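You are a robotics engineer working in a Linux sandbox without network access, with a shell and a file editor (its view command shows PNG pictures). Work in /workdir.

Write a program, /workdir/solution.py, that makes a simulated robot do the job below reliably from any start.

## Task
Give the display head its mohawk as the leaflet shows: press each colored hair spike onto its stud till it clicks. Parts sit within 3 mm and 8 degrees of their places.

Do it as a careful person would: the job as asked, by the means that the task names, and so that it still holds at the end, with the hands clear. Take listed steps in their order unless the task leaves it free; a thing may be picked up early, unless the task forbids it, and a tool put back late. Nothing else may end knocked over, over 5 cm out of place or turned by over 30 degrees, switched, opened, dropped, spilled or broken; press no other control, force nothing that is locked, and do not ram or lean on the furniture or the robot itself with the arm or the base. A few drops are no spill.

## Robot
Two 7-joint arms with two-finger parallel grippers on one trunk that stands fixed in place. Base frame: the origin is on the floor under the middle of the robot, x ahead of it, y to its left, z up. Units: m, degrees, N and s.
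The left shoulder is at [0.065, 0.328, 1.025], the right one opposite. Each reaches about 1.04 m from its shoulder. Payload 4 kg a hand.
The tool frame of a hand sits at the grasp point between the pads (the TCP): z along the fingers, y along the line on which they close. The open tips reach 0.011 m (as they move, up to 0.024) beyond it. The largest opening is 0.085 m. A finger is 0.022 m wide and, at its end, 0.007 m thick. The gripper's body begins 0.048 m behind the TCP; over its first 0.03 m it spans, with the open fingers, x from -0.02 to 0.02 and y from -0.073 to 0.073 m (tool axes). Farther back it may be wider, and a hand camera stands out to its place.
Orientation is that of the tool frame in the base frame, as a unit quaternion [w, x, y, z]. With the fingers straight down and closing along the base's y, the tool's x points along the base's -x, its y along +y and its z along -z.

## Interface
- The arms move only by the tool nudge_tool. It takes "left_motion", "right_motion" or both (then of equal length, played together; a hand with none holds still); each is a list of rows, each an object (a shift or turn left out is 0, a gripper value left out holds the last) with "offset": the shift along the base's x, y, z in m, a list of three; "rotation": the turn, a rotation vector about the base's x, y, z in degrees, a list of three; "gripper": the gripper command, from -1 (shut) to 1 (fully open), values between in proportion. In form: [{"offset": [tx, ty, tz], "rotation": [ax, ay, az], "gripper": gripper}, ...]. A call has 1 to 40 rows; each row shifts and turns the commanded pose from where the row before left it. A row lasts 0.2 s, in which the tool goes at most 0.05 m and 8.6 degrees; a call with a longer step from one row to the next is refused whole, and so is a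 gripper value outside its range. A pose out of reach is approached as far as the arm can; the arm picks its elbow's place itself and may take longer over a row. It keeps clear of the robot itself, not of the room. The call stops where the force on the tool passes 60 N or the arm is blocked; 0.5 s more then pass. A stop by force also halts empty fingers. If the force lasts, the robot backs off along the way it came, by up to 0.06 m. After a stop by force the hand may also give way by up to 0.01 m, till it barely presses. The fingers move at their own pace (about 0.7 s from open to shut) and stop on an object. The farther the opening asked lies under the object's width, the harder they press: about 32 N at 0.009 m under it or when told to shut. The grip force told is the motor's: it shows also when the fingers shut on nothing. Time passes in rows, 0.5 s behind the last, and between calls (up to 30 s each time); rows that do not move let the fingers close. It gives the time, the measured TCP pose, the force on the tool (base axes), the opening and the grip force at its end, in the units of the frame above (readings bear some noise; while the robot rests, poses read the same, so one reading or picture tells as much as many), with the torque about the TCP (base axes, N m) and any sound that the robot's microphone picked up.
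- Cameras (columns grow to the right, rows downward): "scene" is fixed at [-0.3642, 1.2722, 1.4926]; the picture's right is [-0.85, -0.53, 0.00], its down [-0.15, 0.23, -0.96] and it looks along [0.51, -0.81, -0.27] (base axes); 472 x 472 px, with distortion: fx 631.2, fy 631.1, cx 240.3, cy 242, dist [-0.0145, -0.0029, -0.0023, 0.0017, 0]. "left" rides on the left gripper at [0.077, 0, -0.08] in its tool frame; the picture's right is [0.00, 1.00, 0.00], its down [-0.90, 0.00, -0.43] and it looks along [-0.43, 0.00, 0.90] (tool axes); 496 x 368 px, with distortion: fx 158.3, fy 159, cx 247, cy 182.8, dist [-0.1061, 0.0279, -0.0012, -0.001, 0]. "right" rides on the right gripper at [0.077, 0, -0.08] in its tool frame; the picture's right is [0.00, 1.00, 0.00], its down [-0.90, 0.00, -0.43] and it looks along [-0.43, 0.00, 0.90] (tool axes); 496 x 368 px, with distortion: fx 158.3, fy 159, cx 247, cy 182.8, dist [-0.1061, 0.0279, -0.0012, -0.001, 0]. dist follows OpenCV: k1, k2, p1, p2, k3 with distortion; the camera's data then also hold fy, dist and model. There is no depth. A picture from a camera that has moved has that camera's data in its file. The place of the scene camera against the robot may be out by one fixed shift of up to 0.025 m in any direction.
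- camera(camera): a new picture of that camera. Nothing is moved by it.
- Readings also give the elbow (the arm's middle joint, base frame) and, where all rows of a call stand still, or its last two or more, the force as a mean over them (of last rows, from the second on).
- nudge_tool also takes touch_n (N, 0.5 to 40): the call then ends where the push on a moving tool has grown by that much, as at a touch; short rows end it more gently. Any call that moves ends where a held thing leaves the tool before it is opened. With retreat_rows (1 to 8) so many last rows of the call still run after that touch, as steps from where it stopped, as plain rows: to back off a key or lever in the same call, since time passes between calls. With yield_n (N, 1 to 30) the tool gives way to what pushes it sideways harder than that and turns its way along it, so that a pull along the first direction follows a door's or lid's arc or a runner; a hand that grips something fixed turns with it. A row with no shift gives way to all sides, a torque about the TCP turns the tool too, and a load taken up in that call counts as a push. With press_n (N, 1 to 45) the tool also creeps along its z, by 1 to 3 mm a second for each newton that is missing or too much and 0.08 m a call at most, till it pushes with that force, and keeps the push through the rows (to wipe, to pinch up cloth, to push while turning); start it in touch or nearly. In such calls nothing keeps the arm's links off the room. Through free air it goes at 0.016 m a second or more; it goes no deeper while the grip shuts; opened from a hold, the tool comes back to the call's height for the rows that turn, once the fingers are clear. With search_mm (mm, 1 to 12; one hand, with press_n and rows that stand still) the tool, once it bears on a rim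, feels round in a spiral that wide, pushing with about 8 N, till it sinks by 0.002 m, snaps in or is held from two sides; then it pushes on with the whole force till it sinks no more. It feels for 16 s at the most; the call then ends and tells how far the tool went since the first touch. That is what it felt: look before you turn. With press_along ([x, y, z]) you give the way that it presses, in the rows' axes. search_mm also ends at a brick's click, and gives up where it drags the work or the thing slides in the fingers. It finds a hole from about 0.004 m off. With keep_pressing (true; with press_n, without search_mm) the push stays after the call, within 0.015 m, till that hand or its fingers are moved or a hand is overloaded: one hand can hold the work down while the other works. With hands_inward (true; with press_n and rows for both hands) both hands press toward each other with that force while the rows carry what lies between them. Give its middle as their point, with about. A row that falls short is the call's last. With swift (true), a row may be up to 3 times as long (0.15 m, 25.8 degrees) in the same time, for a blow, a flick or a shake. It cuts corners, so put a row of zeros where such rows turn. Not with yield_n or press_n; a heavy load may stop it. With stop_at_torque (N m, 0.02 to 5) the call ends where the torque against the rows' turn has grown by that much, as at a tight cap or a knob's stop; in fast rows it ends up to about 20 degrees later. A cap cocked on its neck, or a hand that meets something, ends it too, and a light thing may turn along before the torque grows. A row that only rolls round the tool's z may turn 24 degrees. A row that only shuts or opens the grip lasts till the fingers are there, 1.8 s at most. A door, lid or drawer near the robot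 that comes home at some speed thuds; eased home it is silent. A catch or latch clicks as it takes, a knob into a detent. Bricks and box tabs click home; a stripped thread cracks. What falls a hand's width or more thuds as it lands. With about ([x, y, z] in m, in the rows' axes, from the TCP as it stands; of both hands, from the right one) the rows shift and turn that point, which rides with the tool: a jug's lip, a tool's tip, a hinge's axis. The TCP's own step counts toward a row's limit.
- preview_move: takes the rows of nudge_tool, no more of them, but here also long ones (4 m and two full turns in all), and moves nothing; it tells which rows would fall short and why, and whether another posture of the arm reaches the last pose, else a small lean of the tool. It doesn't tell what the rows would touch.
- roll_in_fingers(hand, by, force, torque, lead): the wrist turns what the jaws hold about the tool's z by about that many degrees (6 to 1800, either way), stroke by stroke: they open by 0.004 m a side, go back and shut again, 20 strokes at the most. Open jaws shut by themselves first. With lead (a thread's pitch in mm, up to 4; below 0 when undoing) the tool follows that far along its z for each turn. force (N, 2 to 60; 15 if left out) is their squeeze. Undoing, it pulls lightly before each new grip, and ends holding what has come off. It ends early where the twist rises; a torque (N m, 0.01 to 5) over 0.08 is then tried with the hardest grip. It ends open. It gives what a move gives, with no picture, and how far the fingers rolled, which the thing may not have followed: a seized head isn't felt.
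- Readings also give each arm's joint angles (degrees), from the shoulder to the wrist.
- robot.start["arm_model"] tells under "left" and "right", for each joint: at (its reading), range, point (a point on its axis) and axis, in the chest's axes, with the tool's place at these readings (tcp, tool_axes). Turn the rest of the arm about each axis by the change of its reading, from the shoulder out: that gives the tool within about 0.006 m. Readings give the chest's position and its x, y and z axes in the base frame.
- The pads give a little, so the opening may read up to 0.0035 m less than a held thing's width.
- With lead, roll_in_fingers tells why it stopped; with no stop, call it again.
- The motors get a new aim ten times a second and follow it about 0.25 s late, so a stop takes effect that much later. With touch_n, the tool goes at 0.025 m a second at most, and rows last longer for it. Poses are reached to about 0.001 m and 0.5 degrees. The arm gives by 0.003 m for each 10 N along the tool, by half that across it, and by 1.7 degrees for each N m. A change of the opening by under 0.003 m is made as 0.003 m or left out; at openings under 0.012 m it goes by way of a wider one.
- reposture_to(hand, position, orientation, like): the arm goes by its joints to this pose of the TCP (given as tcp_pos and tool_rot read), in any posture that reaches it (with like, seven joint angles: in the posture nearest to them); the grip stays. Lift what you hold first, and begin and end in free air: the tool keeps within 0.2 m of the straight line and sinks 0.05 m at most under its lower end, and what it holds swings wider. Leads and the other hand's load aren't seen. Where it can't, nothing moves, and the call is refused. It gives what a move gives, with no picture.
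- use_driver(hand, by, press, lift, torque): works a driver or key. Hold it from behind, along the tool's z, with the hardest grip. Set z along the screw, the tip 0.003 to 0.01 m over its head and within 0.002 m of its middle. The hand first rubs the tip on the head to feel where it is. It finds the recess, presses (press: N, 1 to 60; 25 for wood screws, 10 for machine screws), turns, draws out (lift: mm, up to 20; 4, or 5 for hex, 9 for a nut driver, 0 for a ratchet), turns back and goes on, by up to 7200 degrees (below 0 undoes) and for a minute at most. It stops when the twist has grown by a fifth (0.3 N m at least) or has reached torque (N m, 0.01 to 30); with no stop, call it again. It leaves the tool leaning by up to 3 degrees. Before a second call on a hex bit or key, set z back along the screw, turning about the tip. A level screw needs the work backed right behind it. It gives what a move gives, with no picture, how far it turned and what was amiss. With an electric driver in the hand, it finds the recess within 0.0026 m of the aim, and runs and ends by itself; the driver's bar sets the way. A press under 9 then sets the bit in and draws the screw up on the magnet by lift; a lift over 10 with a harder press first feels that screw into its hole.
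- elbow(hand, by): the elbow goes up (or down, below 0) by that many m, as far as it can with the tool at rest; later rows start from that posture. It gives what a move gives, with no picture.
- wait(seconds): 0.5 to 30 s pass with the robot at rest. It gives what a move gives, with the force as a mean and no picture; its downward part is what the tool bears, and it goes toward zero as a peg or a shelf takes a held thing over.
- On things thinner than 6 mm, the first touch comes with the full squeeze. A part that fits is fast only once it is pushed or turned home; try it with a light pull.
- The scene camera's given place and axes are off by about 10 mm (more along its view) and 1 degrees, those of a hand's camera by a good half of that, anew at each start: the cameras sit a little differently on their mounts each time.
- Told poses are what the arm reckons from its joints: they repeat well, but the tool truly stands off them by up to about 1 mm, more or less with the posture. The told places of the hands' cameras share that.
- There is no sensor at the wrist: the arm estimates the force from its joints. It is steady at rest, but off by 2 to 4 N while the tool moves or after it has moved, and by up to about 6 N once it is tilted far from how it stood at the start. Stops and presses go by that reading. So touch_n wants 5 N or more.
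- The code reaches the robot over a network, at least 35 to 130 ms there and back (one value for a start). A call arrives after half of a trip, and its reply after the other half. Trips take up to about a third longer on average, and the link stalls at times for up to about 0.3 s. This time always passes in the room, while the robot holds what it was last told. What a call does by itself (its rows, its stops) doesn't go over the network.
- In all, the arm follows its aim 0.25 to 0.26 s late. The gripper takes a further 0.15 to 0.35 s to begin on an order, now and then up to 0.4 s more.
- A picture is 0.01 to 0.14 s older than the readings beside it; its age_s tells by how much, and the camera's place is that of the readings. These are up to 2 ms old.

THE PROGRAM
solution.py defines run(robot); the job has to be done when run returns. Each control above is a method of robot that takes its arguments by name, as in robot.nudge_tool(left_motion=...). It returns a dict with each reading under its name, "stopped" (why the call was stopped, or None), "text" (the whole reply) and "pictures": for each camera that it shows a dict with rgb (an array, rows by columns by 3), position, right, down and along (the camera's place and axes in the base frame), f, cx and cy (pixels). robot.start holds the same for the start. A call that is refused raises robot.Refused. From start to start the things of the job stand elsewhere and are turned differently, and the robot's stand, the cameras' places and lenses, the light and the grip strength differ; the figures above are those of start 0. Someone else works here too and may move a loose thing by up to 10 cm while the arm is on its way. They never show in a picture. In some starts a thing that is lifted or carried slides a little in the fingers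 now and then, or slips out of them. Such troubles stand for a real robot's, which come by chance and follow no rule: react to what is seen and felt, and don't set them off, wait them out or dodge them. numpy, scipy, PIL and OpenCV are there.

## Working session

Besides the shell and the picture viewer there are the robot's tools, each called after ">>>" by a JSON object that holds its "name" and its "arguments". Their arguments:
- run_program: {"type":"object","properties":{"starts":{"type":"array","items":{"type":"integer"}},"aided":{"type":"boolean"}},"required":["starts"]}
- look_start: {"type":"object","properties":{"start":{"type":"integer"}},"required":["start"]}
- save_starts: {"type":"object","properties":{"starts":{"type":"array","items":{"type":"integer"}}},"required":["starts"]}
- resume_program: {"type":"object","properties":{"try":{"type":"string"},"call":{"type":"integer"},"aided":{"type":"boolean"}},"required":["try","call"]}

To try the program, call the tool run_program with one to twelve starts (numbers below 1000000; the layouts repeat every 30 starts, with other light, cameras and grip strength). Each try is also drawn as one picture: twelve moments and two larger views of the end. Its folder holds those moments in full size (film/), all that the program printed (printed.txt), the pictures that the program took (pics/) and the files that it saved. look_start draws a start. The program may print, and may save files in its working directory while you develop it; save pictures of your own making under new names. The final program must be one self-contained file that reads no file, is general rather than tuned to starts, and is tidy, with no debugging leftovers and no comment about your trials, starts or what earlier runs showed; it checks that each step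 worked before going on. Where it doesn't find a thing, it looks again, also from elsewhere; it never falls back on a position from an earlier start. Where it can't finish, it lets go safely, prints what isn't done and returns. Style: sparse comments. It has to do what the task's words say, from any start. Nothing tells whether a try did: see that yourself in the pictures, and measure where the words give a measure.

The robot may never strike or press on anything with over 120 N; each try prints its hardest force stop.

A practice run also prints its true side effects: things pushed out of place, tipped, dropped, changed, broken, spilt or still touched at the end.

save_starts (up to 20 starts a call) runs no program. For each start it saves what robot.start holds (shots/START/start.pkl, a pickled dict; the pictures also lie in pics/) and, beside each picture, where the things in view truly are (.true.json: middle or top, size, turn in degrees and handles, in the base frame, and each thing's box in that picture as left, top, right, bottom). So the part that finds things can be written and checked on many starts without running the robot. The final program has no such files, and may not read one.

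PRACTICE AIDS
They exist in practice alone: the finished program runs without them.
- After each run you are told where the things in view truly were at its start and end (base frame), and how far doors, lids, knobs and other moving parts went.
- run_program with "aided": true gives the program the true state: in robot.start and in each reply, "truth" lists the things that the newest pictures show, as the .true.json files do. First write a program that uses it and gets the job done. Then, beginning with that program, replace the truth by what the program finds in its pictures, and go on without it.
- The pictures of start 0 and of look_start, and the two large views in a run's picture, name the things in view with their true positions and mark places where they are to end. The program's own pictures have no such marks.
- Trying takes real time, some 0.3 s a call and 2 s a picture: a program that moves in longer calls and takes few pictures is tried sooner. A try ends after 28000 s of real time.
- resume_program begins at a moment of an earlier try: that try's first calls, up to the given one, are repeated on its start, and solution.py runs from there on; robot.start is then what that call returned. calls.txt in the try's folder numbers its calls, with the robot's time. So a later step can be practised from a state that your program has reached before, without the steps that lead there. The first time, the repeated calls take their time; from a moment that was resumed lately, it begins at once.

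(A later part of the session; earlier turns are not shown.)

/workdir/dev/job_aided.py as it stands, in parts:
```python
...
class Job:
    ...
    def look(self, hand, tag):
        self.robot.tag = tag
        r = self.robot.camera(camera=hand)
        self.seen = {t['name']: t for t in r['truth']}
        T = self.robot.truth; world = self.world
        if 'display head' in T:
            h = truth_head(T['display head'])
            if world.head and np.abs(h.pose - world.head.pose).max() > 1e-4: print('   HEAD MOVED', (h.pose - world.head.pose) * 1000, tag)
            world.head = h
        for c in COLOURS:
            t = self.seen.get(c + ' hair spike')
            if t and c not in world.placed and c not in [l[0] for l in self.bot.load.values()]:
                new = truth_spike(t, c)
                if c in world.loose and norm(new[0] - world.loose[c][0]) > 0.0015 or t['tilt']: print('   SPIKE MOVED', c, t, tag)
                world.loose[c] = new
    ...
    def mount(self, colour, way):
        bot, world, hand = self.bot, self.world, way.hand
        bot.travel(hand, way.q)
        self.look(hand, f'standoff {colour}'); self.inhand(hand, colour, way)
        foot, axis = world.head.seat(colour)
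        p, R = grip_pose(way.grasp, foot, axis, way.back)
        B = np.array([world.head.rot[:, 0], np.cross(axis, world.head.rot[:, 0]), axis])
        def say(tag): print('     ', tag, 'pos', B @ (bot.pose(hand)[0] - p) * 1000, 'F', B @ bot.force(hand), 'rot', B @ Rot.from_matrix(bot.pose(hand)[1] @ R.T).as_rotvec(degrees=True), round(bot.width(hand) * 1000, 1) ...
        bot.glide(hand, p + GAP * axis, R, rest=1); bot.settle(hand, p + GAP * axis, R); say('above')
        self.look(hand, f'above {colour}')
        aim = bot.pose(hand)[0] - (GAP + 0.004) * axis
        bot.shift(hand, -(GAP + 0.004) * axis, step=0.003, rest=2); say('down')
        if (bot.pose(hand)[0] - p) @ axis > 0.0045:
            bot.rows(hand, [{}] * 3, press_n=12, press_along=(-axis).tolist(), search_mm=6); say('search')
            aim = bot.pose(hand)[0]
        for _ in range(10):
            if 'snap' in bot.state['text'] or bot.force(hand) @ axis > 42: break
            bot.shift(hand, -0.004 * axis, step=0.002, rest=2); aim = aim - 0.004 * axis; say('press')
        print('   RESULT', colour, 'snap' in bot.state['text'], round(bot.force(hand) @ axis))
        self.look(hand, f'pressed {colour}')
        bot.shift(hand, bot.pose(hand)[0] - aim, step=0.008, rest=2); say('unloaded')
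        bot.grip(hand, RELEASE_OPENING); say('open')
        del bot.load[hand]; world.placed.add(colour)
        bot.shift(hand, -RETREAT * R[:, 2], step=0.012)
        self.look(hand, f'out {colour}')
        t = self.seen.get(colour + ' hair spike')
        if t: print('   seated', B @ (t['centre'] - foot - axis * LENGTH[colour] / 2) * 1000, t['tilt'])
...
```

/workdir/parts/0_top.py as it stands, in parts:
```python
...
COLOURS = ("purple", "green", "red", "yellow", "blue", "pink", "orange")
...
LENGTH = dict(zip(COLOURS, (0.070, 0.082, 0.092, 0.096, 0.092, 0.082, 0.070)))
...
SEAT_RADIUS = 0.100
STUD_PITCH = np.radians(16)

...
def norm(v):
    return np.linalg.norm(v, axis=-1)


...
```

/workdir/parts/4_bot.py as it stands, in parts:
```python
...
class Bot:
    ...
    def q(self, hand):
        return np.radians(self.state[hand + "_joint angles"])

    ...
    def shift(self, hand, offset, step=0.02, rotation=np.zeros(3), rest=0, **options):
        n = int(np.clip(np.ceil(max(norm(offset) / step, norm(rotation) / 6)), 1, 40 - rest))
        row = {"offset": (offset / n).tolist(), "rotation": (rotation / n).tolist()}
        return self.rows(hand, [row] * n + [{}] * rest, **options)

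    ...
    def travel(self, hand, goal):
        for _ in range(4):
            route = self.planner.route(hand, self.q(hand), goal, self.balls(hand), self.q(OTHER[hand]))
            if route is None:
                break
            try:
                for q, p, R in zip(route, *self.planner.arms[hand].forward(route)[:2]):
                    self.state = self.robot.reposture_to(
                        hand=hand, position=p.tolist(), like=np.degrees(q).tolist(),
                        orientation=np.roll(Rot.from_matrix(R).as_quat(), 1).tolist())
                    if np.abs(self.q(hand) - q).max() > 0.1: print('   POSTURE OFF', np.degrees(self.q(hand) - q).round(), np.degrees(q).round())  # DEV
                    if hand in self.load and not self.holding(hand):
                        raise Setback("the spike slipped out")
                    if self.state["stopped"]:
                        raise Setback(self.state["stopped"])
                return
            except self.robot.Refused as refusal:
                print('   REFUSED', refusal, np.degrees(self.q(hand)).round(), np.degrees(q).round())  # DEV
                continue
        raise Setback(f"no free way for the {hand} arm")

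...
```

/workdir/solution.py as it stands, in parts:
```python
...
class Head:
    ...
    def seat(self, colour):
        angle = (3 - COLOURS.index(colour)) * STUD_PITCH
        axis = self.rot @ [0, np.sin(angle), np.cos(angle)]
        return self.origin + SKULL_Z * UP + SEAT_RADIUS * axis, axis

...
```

```bash
cd /workdir; cat runs/013*/printed.txt | cut -c1-200
```

```text
   POSTURE OFF [10. -0. 11.  1. -1. -0.  1.] [ 8.  2. -1. 87.  0. 91. 95.]
   POSTURE OFF [ 8. -0.  8.  0.  0. -0. -0.] [ 37.   1. -27. 103.  41.  65. -84.]
   POSTURE OFF [-7.  0. -8. -0.  0.  0. -0.] [-11.   0.   1.  87.   9.  85.  12.]
   POSTURE OFF [ 6. -0.  6.  0.  0. -0. -0.] [ 32.   0. -29.  97.  33.  66. -75.]
no view (-35, 50, 0.33, -60)
   POSTURE OFF [10. -0. 10.  0. -0. -0. -0.] [ -7.  -1.  -0. 100. -13.  67.  16.]
   POSTURE OFF [15. -0. 16.  1. -1. -0.  1.] [-20.   2.   2.  94.  -9.  73.  30.]
   order ('red', 'purple', 'green') [1.14, 1.91, 1.66]
141.8 red left [45. 30. 12.] [-1.   0.2  0. ] [-0.9 -0.5  0.1] [  39.6   21.2    0.    95.5   44.8   55.3 -113. ]
   shut 22.9 32.4 [ 0.5  0.1 -0.3] [-1.4 -0.3 -2.4]
   in hand [-0.8  0.2 -0.5] tilt 1 0.1 0.0229
   in hand [-0.8 -0.   0.3] tilt 16 16.0 0.0229
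      above pos [-0.6 -0.3 14.9] F [ 0.9 -0.1 -1.3] rot [ 0.2 -0.5 -0.2] 22.9
      down pos [ 0.2 -0.1  1.2] F [-1.6 -0.9  8.3] rot [-0.1 -0.6 -0.2] 22.9
      press pos [ 0.1 -0.2  1.2] F [-3.7 -0.5 13.4] rot [-0.2 -0.7 -0.3] 22.9
      press pos [ 0.1 -0.1  1.1] F [-6.2 -0.1 19.6] rot [-0.1 -0.9 -0.2] 22.9
      press pos [ 0.1 -0.1  0.8] F [-6.7  0.3 25. ] rot [-0.  -1.2 -0.2] 22.9
       195.0 nudge_tool ['heard: snap']
      press pos [-0.   0.1 -0.3] F [-8.8  1.1 28.8] rot [-0.1 -1.2 -0.1] 22.9
   RESULT red True 29
      unloaded pos [ 0.2  0.2 -0.1] F [-0.6 -1.1  1.5] rot [-0.2 -0.6 -0.2] 22.9
      open pos [ 0.9  0.9 -0.9] F [-0.1 -0.8 -0.9] rot [-0.1 -0.5 -0.4] 28.4
   seated [-0.   1.2 -0.5] 17
   order ('purple', 'green') [1.91, 1.66]
200.6 purple left [45. 30. 12.] [-1.  0.  0.] [-0.5 -0.6  0.6] [  14.5   15.6    0.   104.     6.1   39.  -101.6]
   shut 22.9 31.5 [-0.1  0.2  0.1] [-1.4 -1.1 -1.4]
   in hand [-0.4  0.2 -0.4] tilt 0 0.1 0.0229
   in hand [-0.  -1.8  0. ] tilt 48 47.9 0.0229
      above pos [ 0.   0.5 15. ] F [-1.9  2.7 -0.6] rot [-0.2 -0.3  0.1] 22.9
      down pos [ 0.4  0.5 -0.4] F [-1.8  2.1  6.4] rot [-0.2 -0.6  0.3] 22.9
      press pos [ 0.6  0.6 -0.7] F [-4.1  2.  13.5] rot [-0.1 -0.8  0.3] 22.9
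      press pos [ 0.8  0.8 -0.8] F [-6.5  1.4 17.9] rot [ 0.  -0.7  0.4] 22.3
       235.2 nudge_tool ['heard: snap']
      press pos [ 1.   1.  -2.2] F [-8.6  1.7 21.5] rot [ 0.3 -1.1  0.4] 22.9
   RESULT purple True 22
      unloaded pos [ 1.1  1.2 -2.1] F [-3.1  2.8  0.2] rot [-0.2 -0.7  0.4] 22.9
      open pos [ 0.8  0.2 -2.1] F [-2.6  1.5 -1.4] rot [-0.2 -0.2 -0.1] 28.4
   seated [-0.5  2.6 -1.3] 51
   order ('green',) [1.66]
240.2 green left [25. 38. 12.] [0.2 1.  0. ] [ 0.   0.8 -0.5] [-16.   30.1   0.1  99.6 -62.4  71.1 125.6]
   shut 22.3 31.6 [-0.4 -0.7  0.6] [-1.8  0.8  0.2]
   in hand [ 0.4  1.7 -0.1] tilt 0 0.4 0.0223
   in hand [-0.3  0.8 -0.7] tilt 32 32.1 0.0223
      above pos [-0.5  0.  16. ] F [-0.3  2.3  0. ] rot [0. 0. 0.] 22.3
      down pos [0.4 0.7 0. ] F [-1.1  1.8  7.6] rot [-0.2 -0.4 -0.2] 22.3
      press pos [ 0.9  0.7 -0.2] F [-3.4  2.1 13.9] rot [-0.2 -0.3 -0.4] 22.3
      press pos [ 1.   0.6 -0.4] F [-5.1  2.5 20.4] rot [-0.2 -0.3 -0.4] 22.3
       291.2 nudge_tool ['heard: snap']
      press pos [ 0.9  1.  -1.5] F [-6.3  2.9 25.4] rot [-0.4 -0.3 -0.4] 22.3
   RESULT green True 25
      unloaded pos [ 0.9  0.8 -1.4] F [-3.2  1.7  4.1] rot [-0.2 -0.2 -0.4] 22.3
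      open pos [ 0.9  1.  -1.5] F [-2.2  1.3  0.5] rot [-0.2 -0.3 -0.4] 27.5
   seated [ 0.4  2.3 -1. ] 34
   order ('orange', 'pink', 'blue', 'yellow') [1.83, 2.05, 1.22, 3.06]
297.0 orange left [45. 30. 12.] [-0.9  0.3  0. ] [-0.8  0.4  0.5] [ 48.9  47.1   0.   56.6  36.9  76.1 -17.5]
   POSTURE OFF [-15.   0. -15.  -0.   1.  -0.  -1.] [  43.    2.    6.  133. -100.  -19.   73.]
   shut 22.0 32.3 [-0.3  0.4  0.1] [-0.  -1.  -1.6]
   in hand [0.7 0.7 0.5] tilt 0 0.2 0.022
   in hand [ 0.4  0.1 -0.4] tilt 48 47.8 0.022
      above pos [ 0.5 -0.3 15. ] F [ 0.8 -2.1  0.4] rot [ 0.  -0.2 -0.4] 22.0
      down pos [ 0.4 -0.1 -0.5] F [ 1.9 -3.3  4.9] rot [-0.1 -0.3 -0.2] 22.0
      press pos [ 0.2 -0.  -0.6] F [ 1.9 -2.3  8.2] rot [-0.4 -0.5 -0.1] 22.0
      press pos [-0.2  0.4 -1.6] F [ 4.7 -4.3 12.5] rot [-0.8 -0.9 -0.1] 22.0
      press pos [-0.4  0.5 -1.6] F [ 5.3 -4.3 16.8] rot [-0.9 -1.1 -0.1] 22.0
       350.8 nudge_tool ['heard: snap']
      press pos [-0.4 -0.5 -2.5] F [ 6.5 -4.9 20.4] rot [-0.7 -1.8 -0.1] 22.0
   RESULT orange True 20
      unloaded pos [ 0.1 -0.8 -2.2] F [ 2.7 -3.8  1.3] rot [ 0.1 -0.5 -0.2] 22.0
      open pos [ 0.1 -0.8 -2.2] F [-0.2 -0.5  1. ] rot [ 0.2 -0.5 -0.1] 28.1
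   seated [-0.4 -2.5 -1.5] 51
   order ('pink', 'blue', 'yellow') [2.05, 1.22, 3.06]
356.4 pink right [55. 46. 12.] [-0.5 -0.9  0. ] [-0.8  0.5  0.3] [  44.    26.9   -0.    88.2   41.6   41.2 -108.2]
   shut 21.2 31.9 [0.4 0.2 0.4] [ 1.4  1.3 -2.6]
   in hand [ 0.4 -0.1 -0.1] tilt 1 0.2 0.0212
   in hand [-0.7 -0.1 -0.5] tilt 32 32.0 0.0212
      above pos [ 0.3 -0.4 15.1] F [-1.   0.6 -2.8] rot [-0.1  0.1 -0.1] 21.2
      down pos [ 0.4 -0.6  0.5] F [-1.  -0.9  4.2] rot [-0.4  0.1 -0.2] 21.2
      press pos [ 0.4 -0.7  0.3] F [-2.3 -0.8  9.2] rot [-0.3 -0.3 -0.2] 21.2
       413.5 nudge_tool ['heard: snap']
      press pos [ 0.4 -1.9 -1.4] F [-4.8 -1.8 11.9] rot [-0.5 -0.6 -0.3] 21.2
   RESULT pink True 12
      unloaded pos [ 0.5 -2.1 -1.3] F [ 1.4 -1.1  0. ] rot [-0.  -0.1 -0.2] 21.2
      open pos [ 0.5 -1.6 -1.7] F [ 1.2 -0.2 -1.2] rot [-0.  -0.1 -0.2] 28.1
   seated [-0.4 -2.3 -1. ] 34
   order ('blue', 'yellow') [1.22, 3.06]
418.4 blue left [35. 38. 12.] [0.2 1.  0. ] [-0.3  0.9  0.3] [23.8 26.4  0.  75.9 -7.5 58.2 36.7]
   shut 22.0 31.2 [ 0.1  0.1 -0.4] [-0.4  2.2 -0.6]
   in hand [-0.3  1.   0.1] tilt 0 0.1 0.022
   in hand [-1.3  1.8  0.5] tilt 16 16.0 0.022
      above pos [-0.7 -0.3 14.6] F [-1.7 -1.2 -2.2] rot [0.  0.  0.1] 22.0
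      down pos [0.3 0.3 1.6] F [1.5 1.1 5.9] rot [-0.3 -0.7  0.2] 22.0
      press pos [0.2 0.4 1.2] F [0.3 1.1 9.2] rot [-0.5 -0.8  0.1] 22.0
       485.8 nudge_tool ['heard: snap']
      press pos [ 1.  -0.7  0.4] F [ 1.3 -1.  12.9] rot [-0.9 -0.8  0.2] 22.0
   RESULT blue True 13
      unloaded pos [ 1.2 -1.   0.5] F [ 0.6 -1.2 -0. ] rot [-0.2 -0.4  0.1] 22.0
      open pos [ 1.4 -0.8  0.4] F [-1.   0.3 -0.5] rot [-0.3  0.1 -0.2] 27.5
   seated [ 0.  -1.2 -0.5] 17
   order ('yellow',) [3.06]
490.8 yellow left [25. 46. 12.] [-0.2  1.   0. ] [0. 1. 0.] [ 11.1  27.1   0.   73.8 -24.1  69.7  71.5]
   shut 20.9 32.4 [-0.2 -0.3 -0.7] [-0.3 -0.3  0.2]
   in hand [-0.1  1.5  0.9] tilt 0 0.2 0.0209
   in hand [-0.1  1.4  0.4] tilt 0 0.2 0.0209
      above pos [-0.6  0.4 15.5] F [-0.3 -0.3 -2.5] rot [-0.2 -0.  -0. ] 20.9
      down pos [0.2 0.3 1.9] F [-0.9  0.5  6.5] rot [-0.3 -0.4  0.1] 20.9
      press pos [0.2 0.2 1.8] F [-1.8  1.2 11.5] rot [-0.4 -0.5  0. ] 20.9
      press pos [0.3 0.1 1.6] F [-3.1  2.3 16.4] rot [-0.5 -0.6 -0.1] 20.9
      press pos [0.2 0.2 1.5] F [-4.4  3.5 21.2] rot [-0.6 -0.8  0.1] 20.9
       539.2 nudge_tool ['heard: snap']
      press pos [0.9 0.2 0.5] F [-3.7  3.6 24.3] rot [-0.8 -0.9  0.1] 20.9
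   RESULT yellow True 24
      unloaded pos [ 1.3 -0.2  0.7] F [-2.4  0.4 -0.4] rot [-0.  -0.1 -0. ] 20.9
      open pos [ 1.2 -0.2  1.4] F [-1.5 -0.1 -1.1] rot [ 0.1 -0.  -0.1] 27.5
   seated [0.  0.  0.5] 0
   POSTURE OFF [-28.   1. -28.  -1.   0.  -1.  -0.] [  52.   -0.    2.  132. -101.  -28.   69.]
END purple [-0.7  0.7 -2.8] 51
END green [-0.9  0.5 -2.1] 34
END red [-0.3  1.  -0.8] 17
END yellow [0.  0.  0.5] 0
END blue [ 0.3 -1.  -0.8] 17
END pink [-0.1 -1.5 -2.1] 34
END orange [-0.3 -0.7 -2.8] 51
   POSTURE OFF [ 8. -0.  8.  0. -0. -0.  0.] [ 37.   1. -26. 102.  41.  65. -84.]
   POSTURE OFF [ 6. -0.  7.  0. -1.  0.  1.] [ -9.   5.  -2.  96. -20.  69.  18.]
   POSTURE OFF [-8.  0. -8. -0.  0.  0. -0.] [-11.  -0.   1.  87.   8.  85.  12.]
TRUTH mohawk leaflet [211.3 -42.7 133. ] [0.42, 0.193, 0.265] 6.0
   order ('purple', 'red', 'green') [1.68, 1.01, 1.94]
149.2 purple right [55. 30. 12.] [-0.2 -1.   0. ] [-0.6 -0.5  0.6] [49.9 39.2 -0.  69.5 30.  53.4  1.1]
   shut 22.3 28.3 [ 0.6  0.  -0.3] [ 1.5 -0.   1.2]
   in hand [-0.9  0.4 -0. ] tilt 1 0.2 0.0223
   in hand [-1.4  0.5 -0.5] tilt 48 48.1 0.0223
      above pos [ 0.3 -0.2 15. ] F [ 0.1 -0.6  0.2] rot [ 0.2 -0.1  0.3] 22.3
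      down pos [-0.3  0.9  5. ] F [5.2 2.9 8.8] rot [ 1.3 -0.9  0.4] 22.3
       204.3 nudge_tool ['the right tool went since the first touch: [0.0011, -0.0024, -0.0041]', 'stopped in row 3 (right hand): it sank and bears again, or is held from two sides; the commanded pose
      search pos [0.9 2.1 0.3] F [1.3 1.5 8. ] rot [-0.8  1.1  0.7] 22.3
      press pos [0.6 2.  0.1] F [2.2 0.5 6.4] rot [-0.5  0.7  0.6] 22.3
      press pos [ 0.2  1.7 -0. ] F [3.2 1.7 9.4] rot [-0.2  0.4  0.5] 22.3
      press pos [ 0.1  1.7 -0.3] F [ 2.8  1.2 11.7] rot [-0.   0.3  0.6] 22.3
      press pos [-0.1  1.6 -0.6] F [ 3.4  2.2 15.8] rot [0.2 0.  0.5] 22.3
       212.1 nudge_tool ['heard: snap']
      press pos [-0.1  2.4 -1.4] F [ 4.5  2.2 18.8] rot [ 0.2 -0.4  0.5] 22.1
   RESULT purple True 19
   HEAD MOVED [-1.  0.  0.  0.] pressed purple
      unloaded pos [ 0.3  2.8 -1.2] F [3.4 3.3 2.5] rot [-0.7  0.6  0.6] 22.3
      open pos [ 0.3  2.8 -1.2] F [0.9 0.1 0.9] rot [-0.8  0.4  0.6] 28.1
   seated [-0.2  2.6 -1.4] 51
   order ('red', 'green') [1.01, 1.94]
217.9 red right [45. 30. 12.] [-0.2 -1.   0. ] [-0.3 -0.9  0.3] [ 24.5  28.5  -0.   78.3 -23.6  50.8  60. ]
   shut 22.8 28.7 [-0.4 -0.1 -0.3] [0.8 0.7 1.9]
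   in hand [-0.7  0.9 -0.1] tilt 0 0.1 0.0228
   in hand [-0.  -0.3  0.1] tilt 16 15.9 0.0228
      above pos [ 0.3 -0.1 15. ] F [1.2 0.8 0. ] rot [ 0.1  0.1 -0.3] 22.8
      down pos [0.3 0.6 0.9] F [ 0.6 -1.   6.4] rot [ 0.2 -0.2 -0.2] 22.3
      press pos [0.3 0.6 0.8] F [ 0.4 -0.5 10. ] rot [ 0.5 -0.3 -0.3] 22.3
      press pos [0.3 0.8 0.6] F [ 0.5 -1.8 13.7] rot [ 0.7 -0.6 -0.4] 22.3
      press pos [0.1 0.7 0.5] F [ 0.2 -1.5 17.3] rot [ 0.8 -0.9 -0.3] 22.3
      press pos [-0.   1.   0.1] F [-0.9 -1.4 21.3] rot [ 1.1 -1.1 -0.3] 22.3
       272.9 nudge_tool ['heard: snap']
      press pos [ 0.   0.4 -0.8] F [-0.8 -0.8 24.4] rot [ 1.4 -1.2 -0.4] 22.3
   RESULT red True 24
      unloaded pos [ 0.3  0.8 -0.6] F [2.5 1.4 2.5] rot [ 0.1 -0.4 -0.3] 22.3
      open pos [-1.   0.7 -0.5] F [2.1 0.7 1.3] rot [-0.3 -0.  -0.3] 28.3
   seated [ 0.7  1.9 -0.3] 17
   order ('green',) [1.94]
278.2 green left [25. 46. 12.] [-0.6  0.8  0. ] [ 0.   0.8 -0.5] [ -1.8  37.6   0.   83.6 -60.7  74.2 117.3]
   shut 20.8 28.7 [ 0.  -0.2  0.5] [0.2 0.1 2. ]
   in hand [-0.1 -0.3 -0.9] tilt 0 0.0 0.0208
   in hand [ 0.1 -0.5 -0.9] tilt 32 32.1 0.0208
      above pos [ 0.4  0.1 15.1] F [-0.2  0.6 -1.2] rot [ 0.1 -0.   0.2] 20.8
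      down pos [0.4 0.7 0. ] F [-0.3  1.5  6.5] rot [ 0.  -0.2  0.1] 20.8
      press pos [ 0.6  0.6 -0.5] F [-1.3  1.6 11.7] rot [-0.  -0.3  0.1] 20.8
       324.8 nudge_tool ['heard: snap']
      press pos [ 0.6  1.9 -1.4] F [-4.4  3.6 16.2] rot [-0.  -0.3  0.2] 20.8
   RESULT green True 16
      unloaded pos [ 0.5  1.9 -1.4] F [ 1.1 -0.1 -0.1] rot [ 0.1 -0.2  0.3] 20.8
      open pos [-0.   2.3 -1. ] F [-0.8  0.3 -0.9] rot [ 0.1 -0.2  0.3] 27.6
   seated [ 1.3  2.2 -1.1] 34
   order ('yellow', 'orange', 'blue', 'pink') [2.17, 1.68, 1.25, 2.11]
330.1 yellow left [55. 46. 12.] [-0.8  0.6  0. ] [-0.9 -0.3  0. ] [  57.3   35.8    0.    79.1   60.7   66.9 -105.1]
   shut 21.6 29.5 [-0.5  0.2  0.3] [-0.2 -0.7  2.6]
   in hand [ 0.7  0.2 -0.4] tilt 0 0.1 0.0216
   in hand [ 0.3 -0.5 -0.4] tilt 0 0.1 0.0216
      above pos [ 0.2 -0.1 15.4] F [-0.1  2.2  3.5] rot [-0.2  0.3  0.3] 21.6
      down pos [0.3 0.1 0.6] F [0.5 1.3 9.4] rot [-0.4  0.   0.4] 21.6
      press pos [0.3 0.1 0.5] F [ 0.7  1.1 14.3] rot [-0.4 -0.1  0.5] 21.6
      press pos [0.2 0.2 0.5] F [-0.2  1.2 18.8] rot [-0.5 -0.4  0.5] 21.6
      press pos [0.2 0.3 0.3] F [-1.4  1.8 23.3] rot [-0.5 -0.7  0.5] 21.6
      press pos [0.6 0.5 0.1] F [-0.3  1.6 27.5] rot [-0.6 -1.2  0.5] 21.6
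       386.9 nudge_tool ['heard: snap']
      press pos [-0.2  0.2 -0.8] F [-3.1  1.6 31. ] rot [-0.4 -1.3  0.5] 21.6
   RESULT yellow True 31
      unloaded pos [ 0.2  0.3 -0.5] F [ 4.6 -2.   4.3] rot [-0.7 -0.   0.3] 21.6
      open pos [-0.4  0.7 -0.7] F [ 3.1 -1.1  3.4] rot [-0.3  0.3  0.3] 28.3
   seated [0.  0.  0.5] 0
   order ('orange', 'blue', 'pink') [1.68, 1.25, 2.11]
391.9 orange left [55. 30. 12.] [-1.   0.2  0. ] [-0.8  0.4  0.5] [ 56.6  46.4  -0.   60.   40.6  61.2 -16.3]
   shut 22.8 29.3 [ 0.4 -0.1  0.3] [1.9 1.3 1.8]
   in hand [-0.4 -0.4 -0.1] tilt 1 0.5 0.0228
   in hand [-0.2  0.5 -0.3] tilt 48 48.1 0.0228
      above pos [ 0.1  0.2 15.1] F [ 1.3 -0.2  2.3] rot [0.1 0.1 0.1] 22.8
      down pos [-0.6 -0.4 -0.6] F [ 2.9 -0.4  5.3] rot [-0.3 -0.2  0. ] 22.8
      press pos [-0.8 -0.2 -0.8] F [ 4.  -0.1  9.5] rot [-0.8 -0.7 -0.1] 22.8
      press pos [-0.9 -0.2 -0.9] F [ 3.6  0.5 12.5] rot [-0.8 -0.7 -0. ] 22.8
      press pos [-1.2 -0.3 -1.3] F [ 5.1 -0.1 15.4] rot [-0.9 -1.2  0. ] 22.8
      press pos [-1.3 -0.3 -1.3] F [ 6.4 -0.7 18.8] rot [-1.3 -1.5  0.1] 22.8
      press pos [-1.5 -0.1 -1.5] F [ 7.4 -0.6 22.7] rot [-1.6 -1.8  0.1] 22.8
       446.8 nudge_tool ['heard: snap']
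      press pos [-2.7 -0.6 -3.3] F [ 5.8 -1.3 25.7] rot [-1.5 -2.  -0.1] 23.2
   RESULT orange True 26
   HEAD MOVED [ -1.    1.    0.  -17.5] pressed orange
      unloaded pos [-2.4 -1.4 -2.9] F [3.2 0.9 3. ] rot [ 0.1 -0.5 -0. ] 22.8
      open pos [-2.3 -0.6 -3.7] F [2.3 2.4 2.7] rot [-0.1 -0.   0.1] 28.3
   seated [-2.7 -1.9 -2.2] 51
   order ('blue', 'pink') [1.25, 2.11]
452.2 blue right [35. 30. 12.] [-1.   0.2  0. ] [-0.2 -0.9 -0.3] [  1.7  32.2   0.   86.7 122.9 -65.7 -75.2]
   shut 22.8 28.5 [-0.  -0.2 -0.2] [ 0.9  0.7 -0.3]
   in hand [-0.1 -0.2  0.4] tilt 0 0.1 0.0228
   in hand [ 0.5 -0.   0.4] tilt 16 16.0 0.0228
      above pos [-0.2  0.1 15.1] F [0.9 1.5 0.4] rot [ 0.2 -0.1  0.1] 22.8
      down pos [ 0.1 -1.   1.2] F [-0.1 -0.2  8.1] rot [ 0.5 -0.3 -0. ] 22.8
      press pos [ 0.1 -1.   1. ] F [-2.7 -0.9 13.4] rot [ 0.6 -0.4  0.1] 22.8
      press pos [ 0.1 -1.   0.9] F [-4.1 -2.  18.2] rot [ 0.6 -0.5  0.1] 22.8
      press pos [ 0.1 -1.1  0.7] F [-5.5 -2.8 24. ] rot [ 0.7 -0.6  0.1] 22.8
       504.2 nudge_tool ['heard: snap']
      press pos [-0.2 -1.4 -0.4] F [-6.4 -4.7 28.6] rot [ 0.8 -0.7  0.2] 22.8
   RESULT blue True 29
      unloaded pos [-0.1 -1.2 -0.3] F [1.1 1.5 2. ] rot [ 0.3 -0.4  0.1] 22.8
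      open pos [ 0.2 -1.1  0.1] F [1.1 1.5 1.2] rot [-0.1 -0.1 -0.1] 28.3
   seated [ 0.  -1.9 -0.3] 17
   order ('pink',) [2.11]
509.3 pink right [35. 46. 12.] [-0.2 -1.   0. ] [ 0.  -0.8 -0.5] [ -9.2  42.8   0.   83.8 113.8 -83.4 -52.9]
   shut 21.1 29.2 [0.6 0.  0.1] [-0.1  0.   0.9]
   in hand [-0.3  0.2  0.2] tilt 1 0.1 0.0211
   in hand [-0.   0.   0.5] tilt 32 32.2 0.0211
      above pos [-0.5  0.1 15.2] F [ 2.2  0.9 -0.1] rot [ 0.   0.1 -0.2] 21.1
      down pos [ 0.4 -0.8  0.8] F [1.1 0.3 8.2] rot [ 0.4 -0.1  0.2] 21.1
      press pos [ 0.4 -0.9  0.3] F [ 0.8  0.5 13.7] rot [ 0.4 -0.2  0.2] 21.1
       555.0 nudge_tool ['heard: snap']
      press pos [ 0.1 -2.3 -0.3] F [-3.4 -0.2 19.8] rot [ 0.5 -0.2  0.3] 21.1
   RESULT pink True 20
      unloaded pos [ 0.1 -2.3 -0.3] F [2.5 3.8 1.9] rot [ 0.3 -0.2  0.2] 21.1
      open pos [ 0.  -2.4 -0.4] F [2.  3.2 1. ] rot [ 0.3 -0.   0.2] 28.1
   seated [ 0.  -2.2 -1.1] 34
   POSTURE OFF [-11.   0. -11.  -0.   1.   0.  -1.] [ 47.   1.  11. 131.  78.   6. -87.]
   POSTURE OFF [17. -0. 17.  0.  0.  0. -0.] [ 24.  -0. -10. 105.  33.  74. -42.]
END purple [ 0.  -0.3 -2.8] 51
END green [ 0.   0.3 -2.1] 34
END red [ 0.   0.8 -0.8] 17
END yellow [0.  0.  0.5] 0
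END blue [ 0.  -1.8 -0.8] 17
END pink [ 0.  -1.3 -2.1] 34
END orange [ 0.  -0.7 -2.8] 51
```

```bash
cd /workdir && sed -i 's/^SKULL = .*/SKULL = np.array([0.075, 0.091, 0.091])/; s/^SKULL_Z = .*/SKULL_Z = 0.1283/; s/^SEAT_RADIUS = .*/SEAT_RADIUS = 0.0945/; s/np.radians(16)$/np.radians(17)/' parts/0_top.py && python - <<'E'
s=open('/workdir/parts/4_bot.py').read()
s=s.replace("if np.abs(self.q(hand) - q).max() > 0.1: print","if np.abs(self.q(hand) - q).max() > 0.1 and abs(q[1]) > 0.15: print")
open('/workdir/parts/4_bot.py','w').write(s)
s=open('/workdir/dev/job_aided.py').read()
s=s.replace("""            bot.shift(hand, -0.004 * axis, step=0.002, rest=2); aim = aim - 0.004 * axis; say('press')""","""            bot.shift(hand, -0.004 * axis, step=0.004, rest=1); aim = aim - 0.004 * axis; say('press')""")
s=s.replace("        self.look(hand, f'pressed {colour}')\n","").replace("        self.look(hand, f'above {colour}')\n","")
s=s.replace("""        for c in COLOURS:
            t = self.robot.truth[c + ' hair spike']; foot, axis = world.head.seat(c)
            print('END', c, (t['centre'] - foot - axis * LENGTH[c] / 2) * 1000, t['tilt'])
""","""        print('END', [round(norm(self.robot.truth[c + ' hair spike']['centre'] - world.head.seat(c)[0] - world.head.seat(c)[1] * LENGTH[c] / 2) * 1000, 1) for c in COLOURS])
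        print('.' * 2500)
""")
open('/workdir/dev/job_aided.py','w').write(s)
E
cat parts/[0-4]_*.py dev/9_log.py dev/job_aided.py > solution.py && python -c "import solution"
```

```text
(no output)
```

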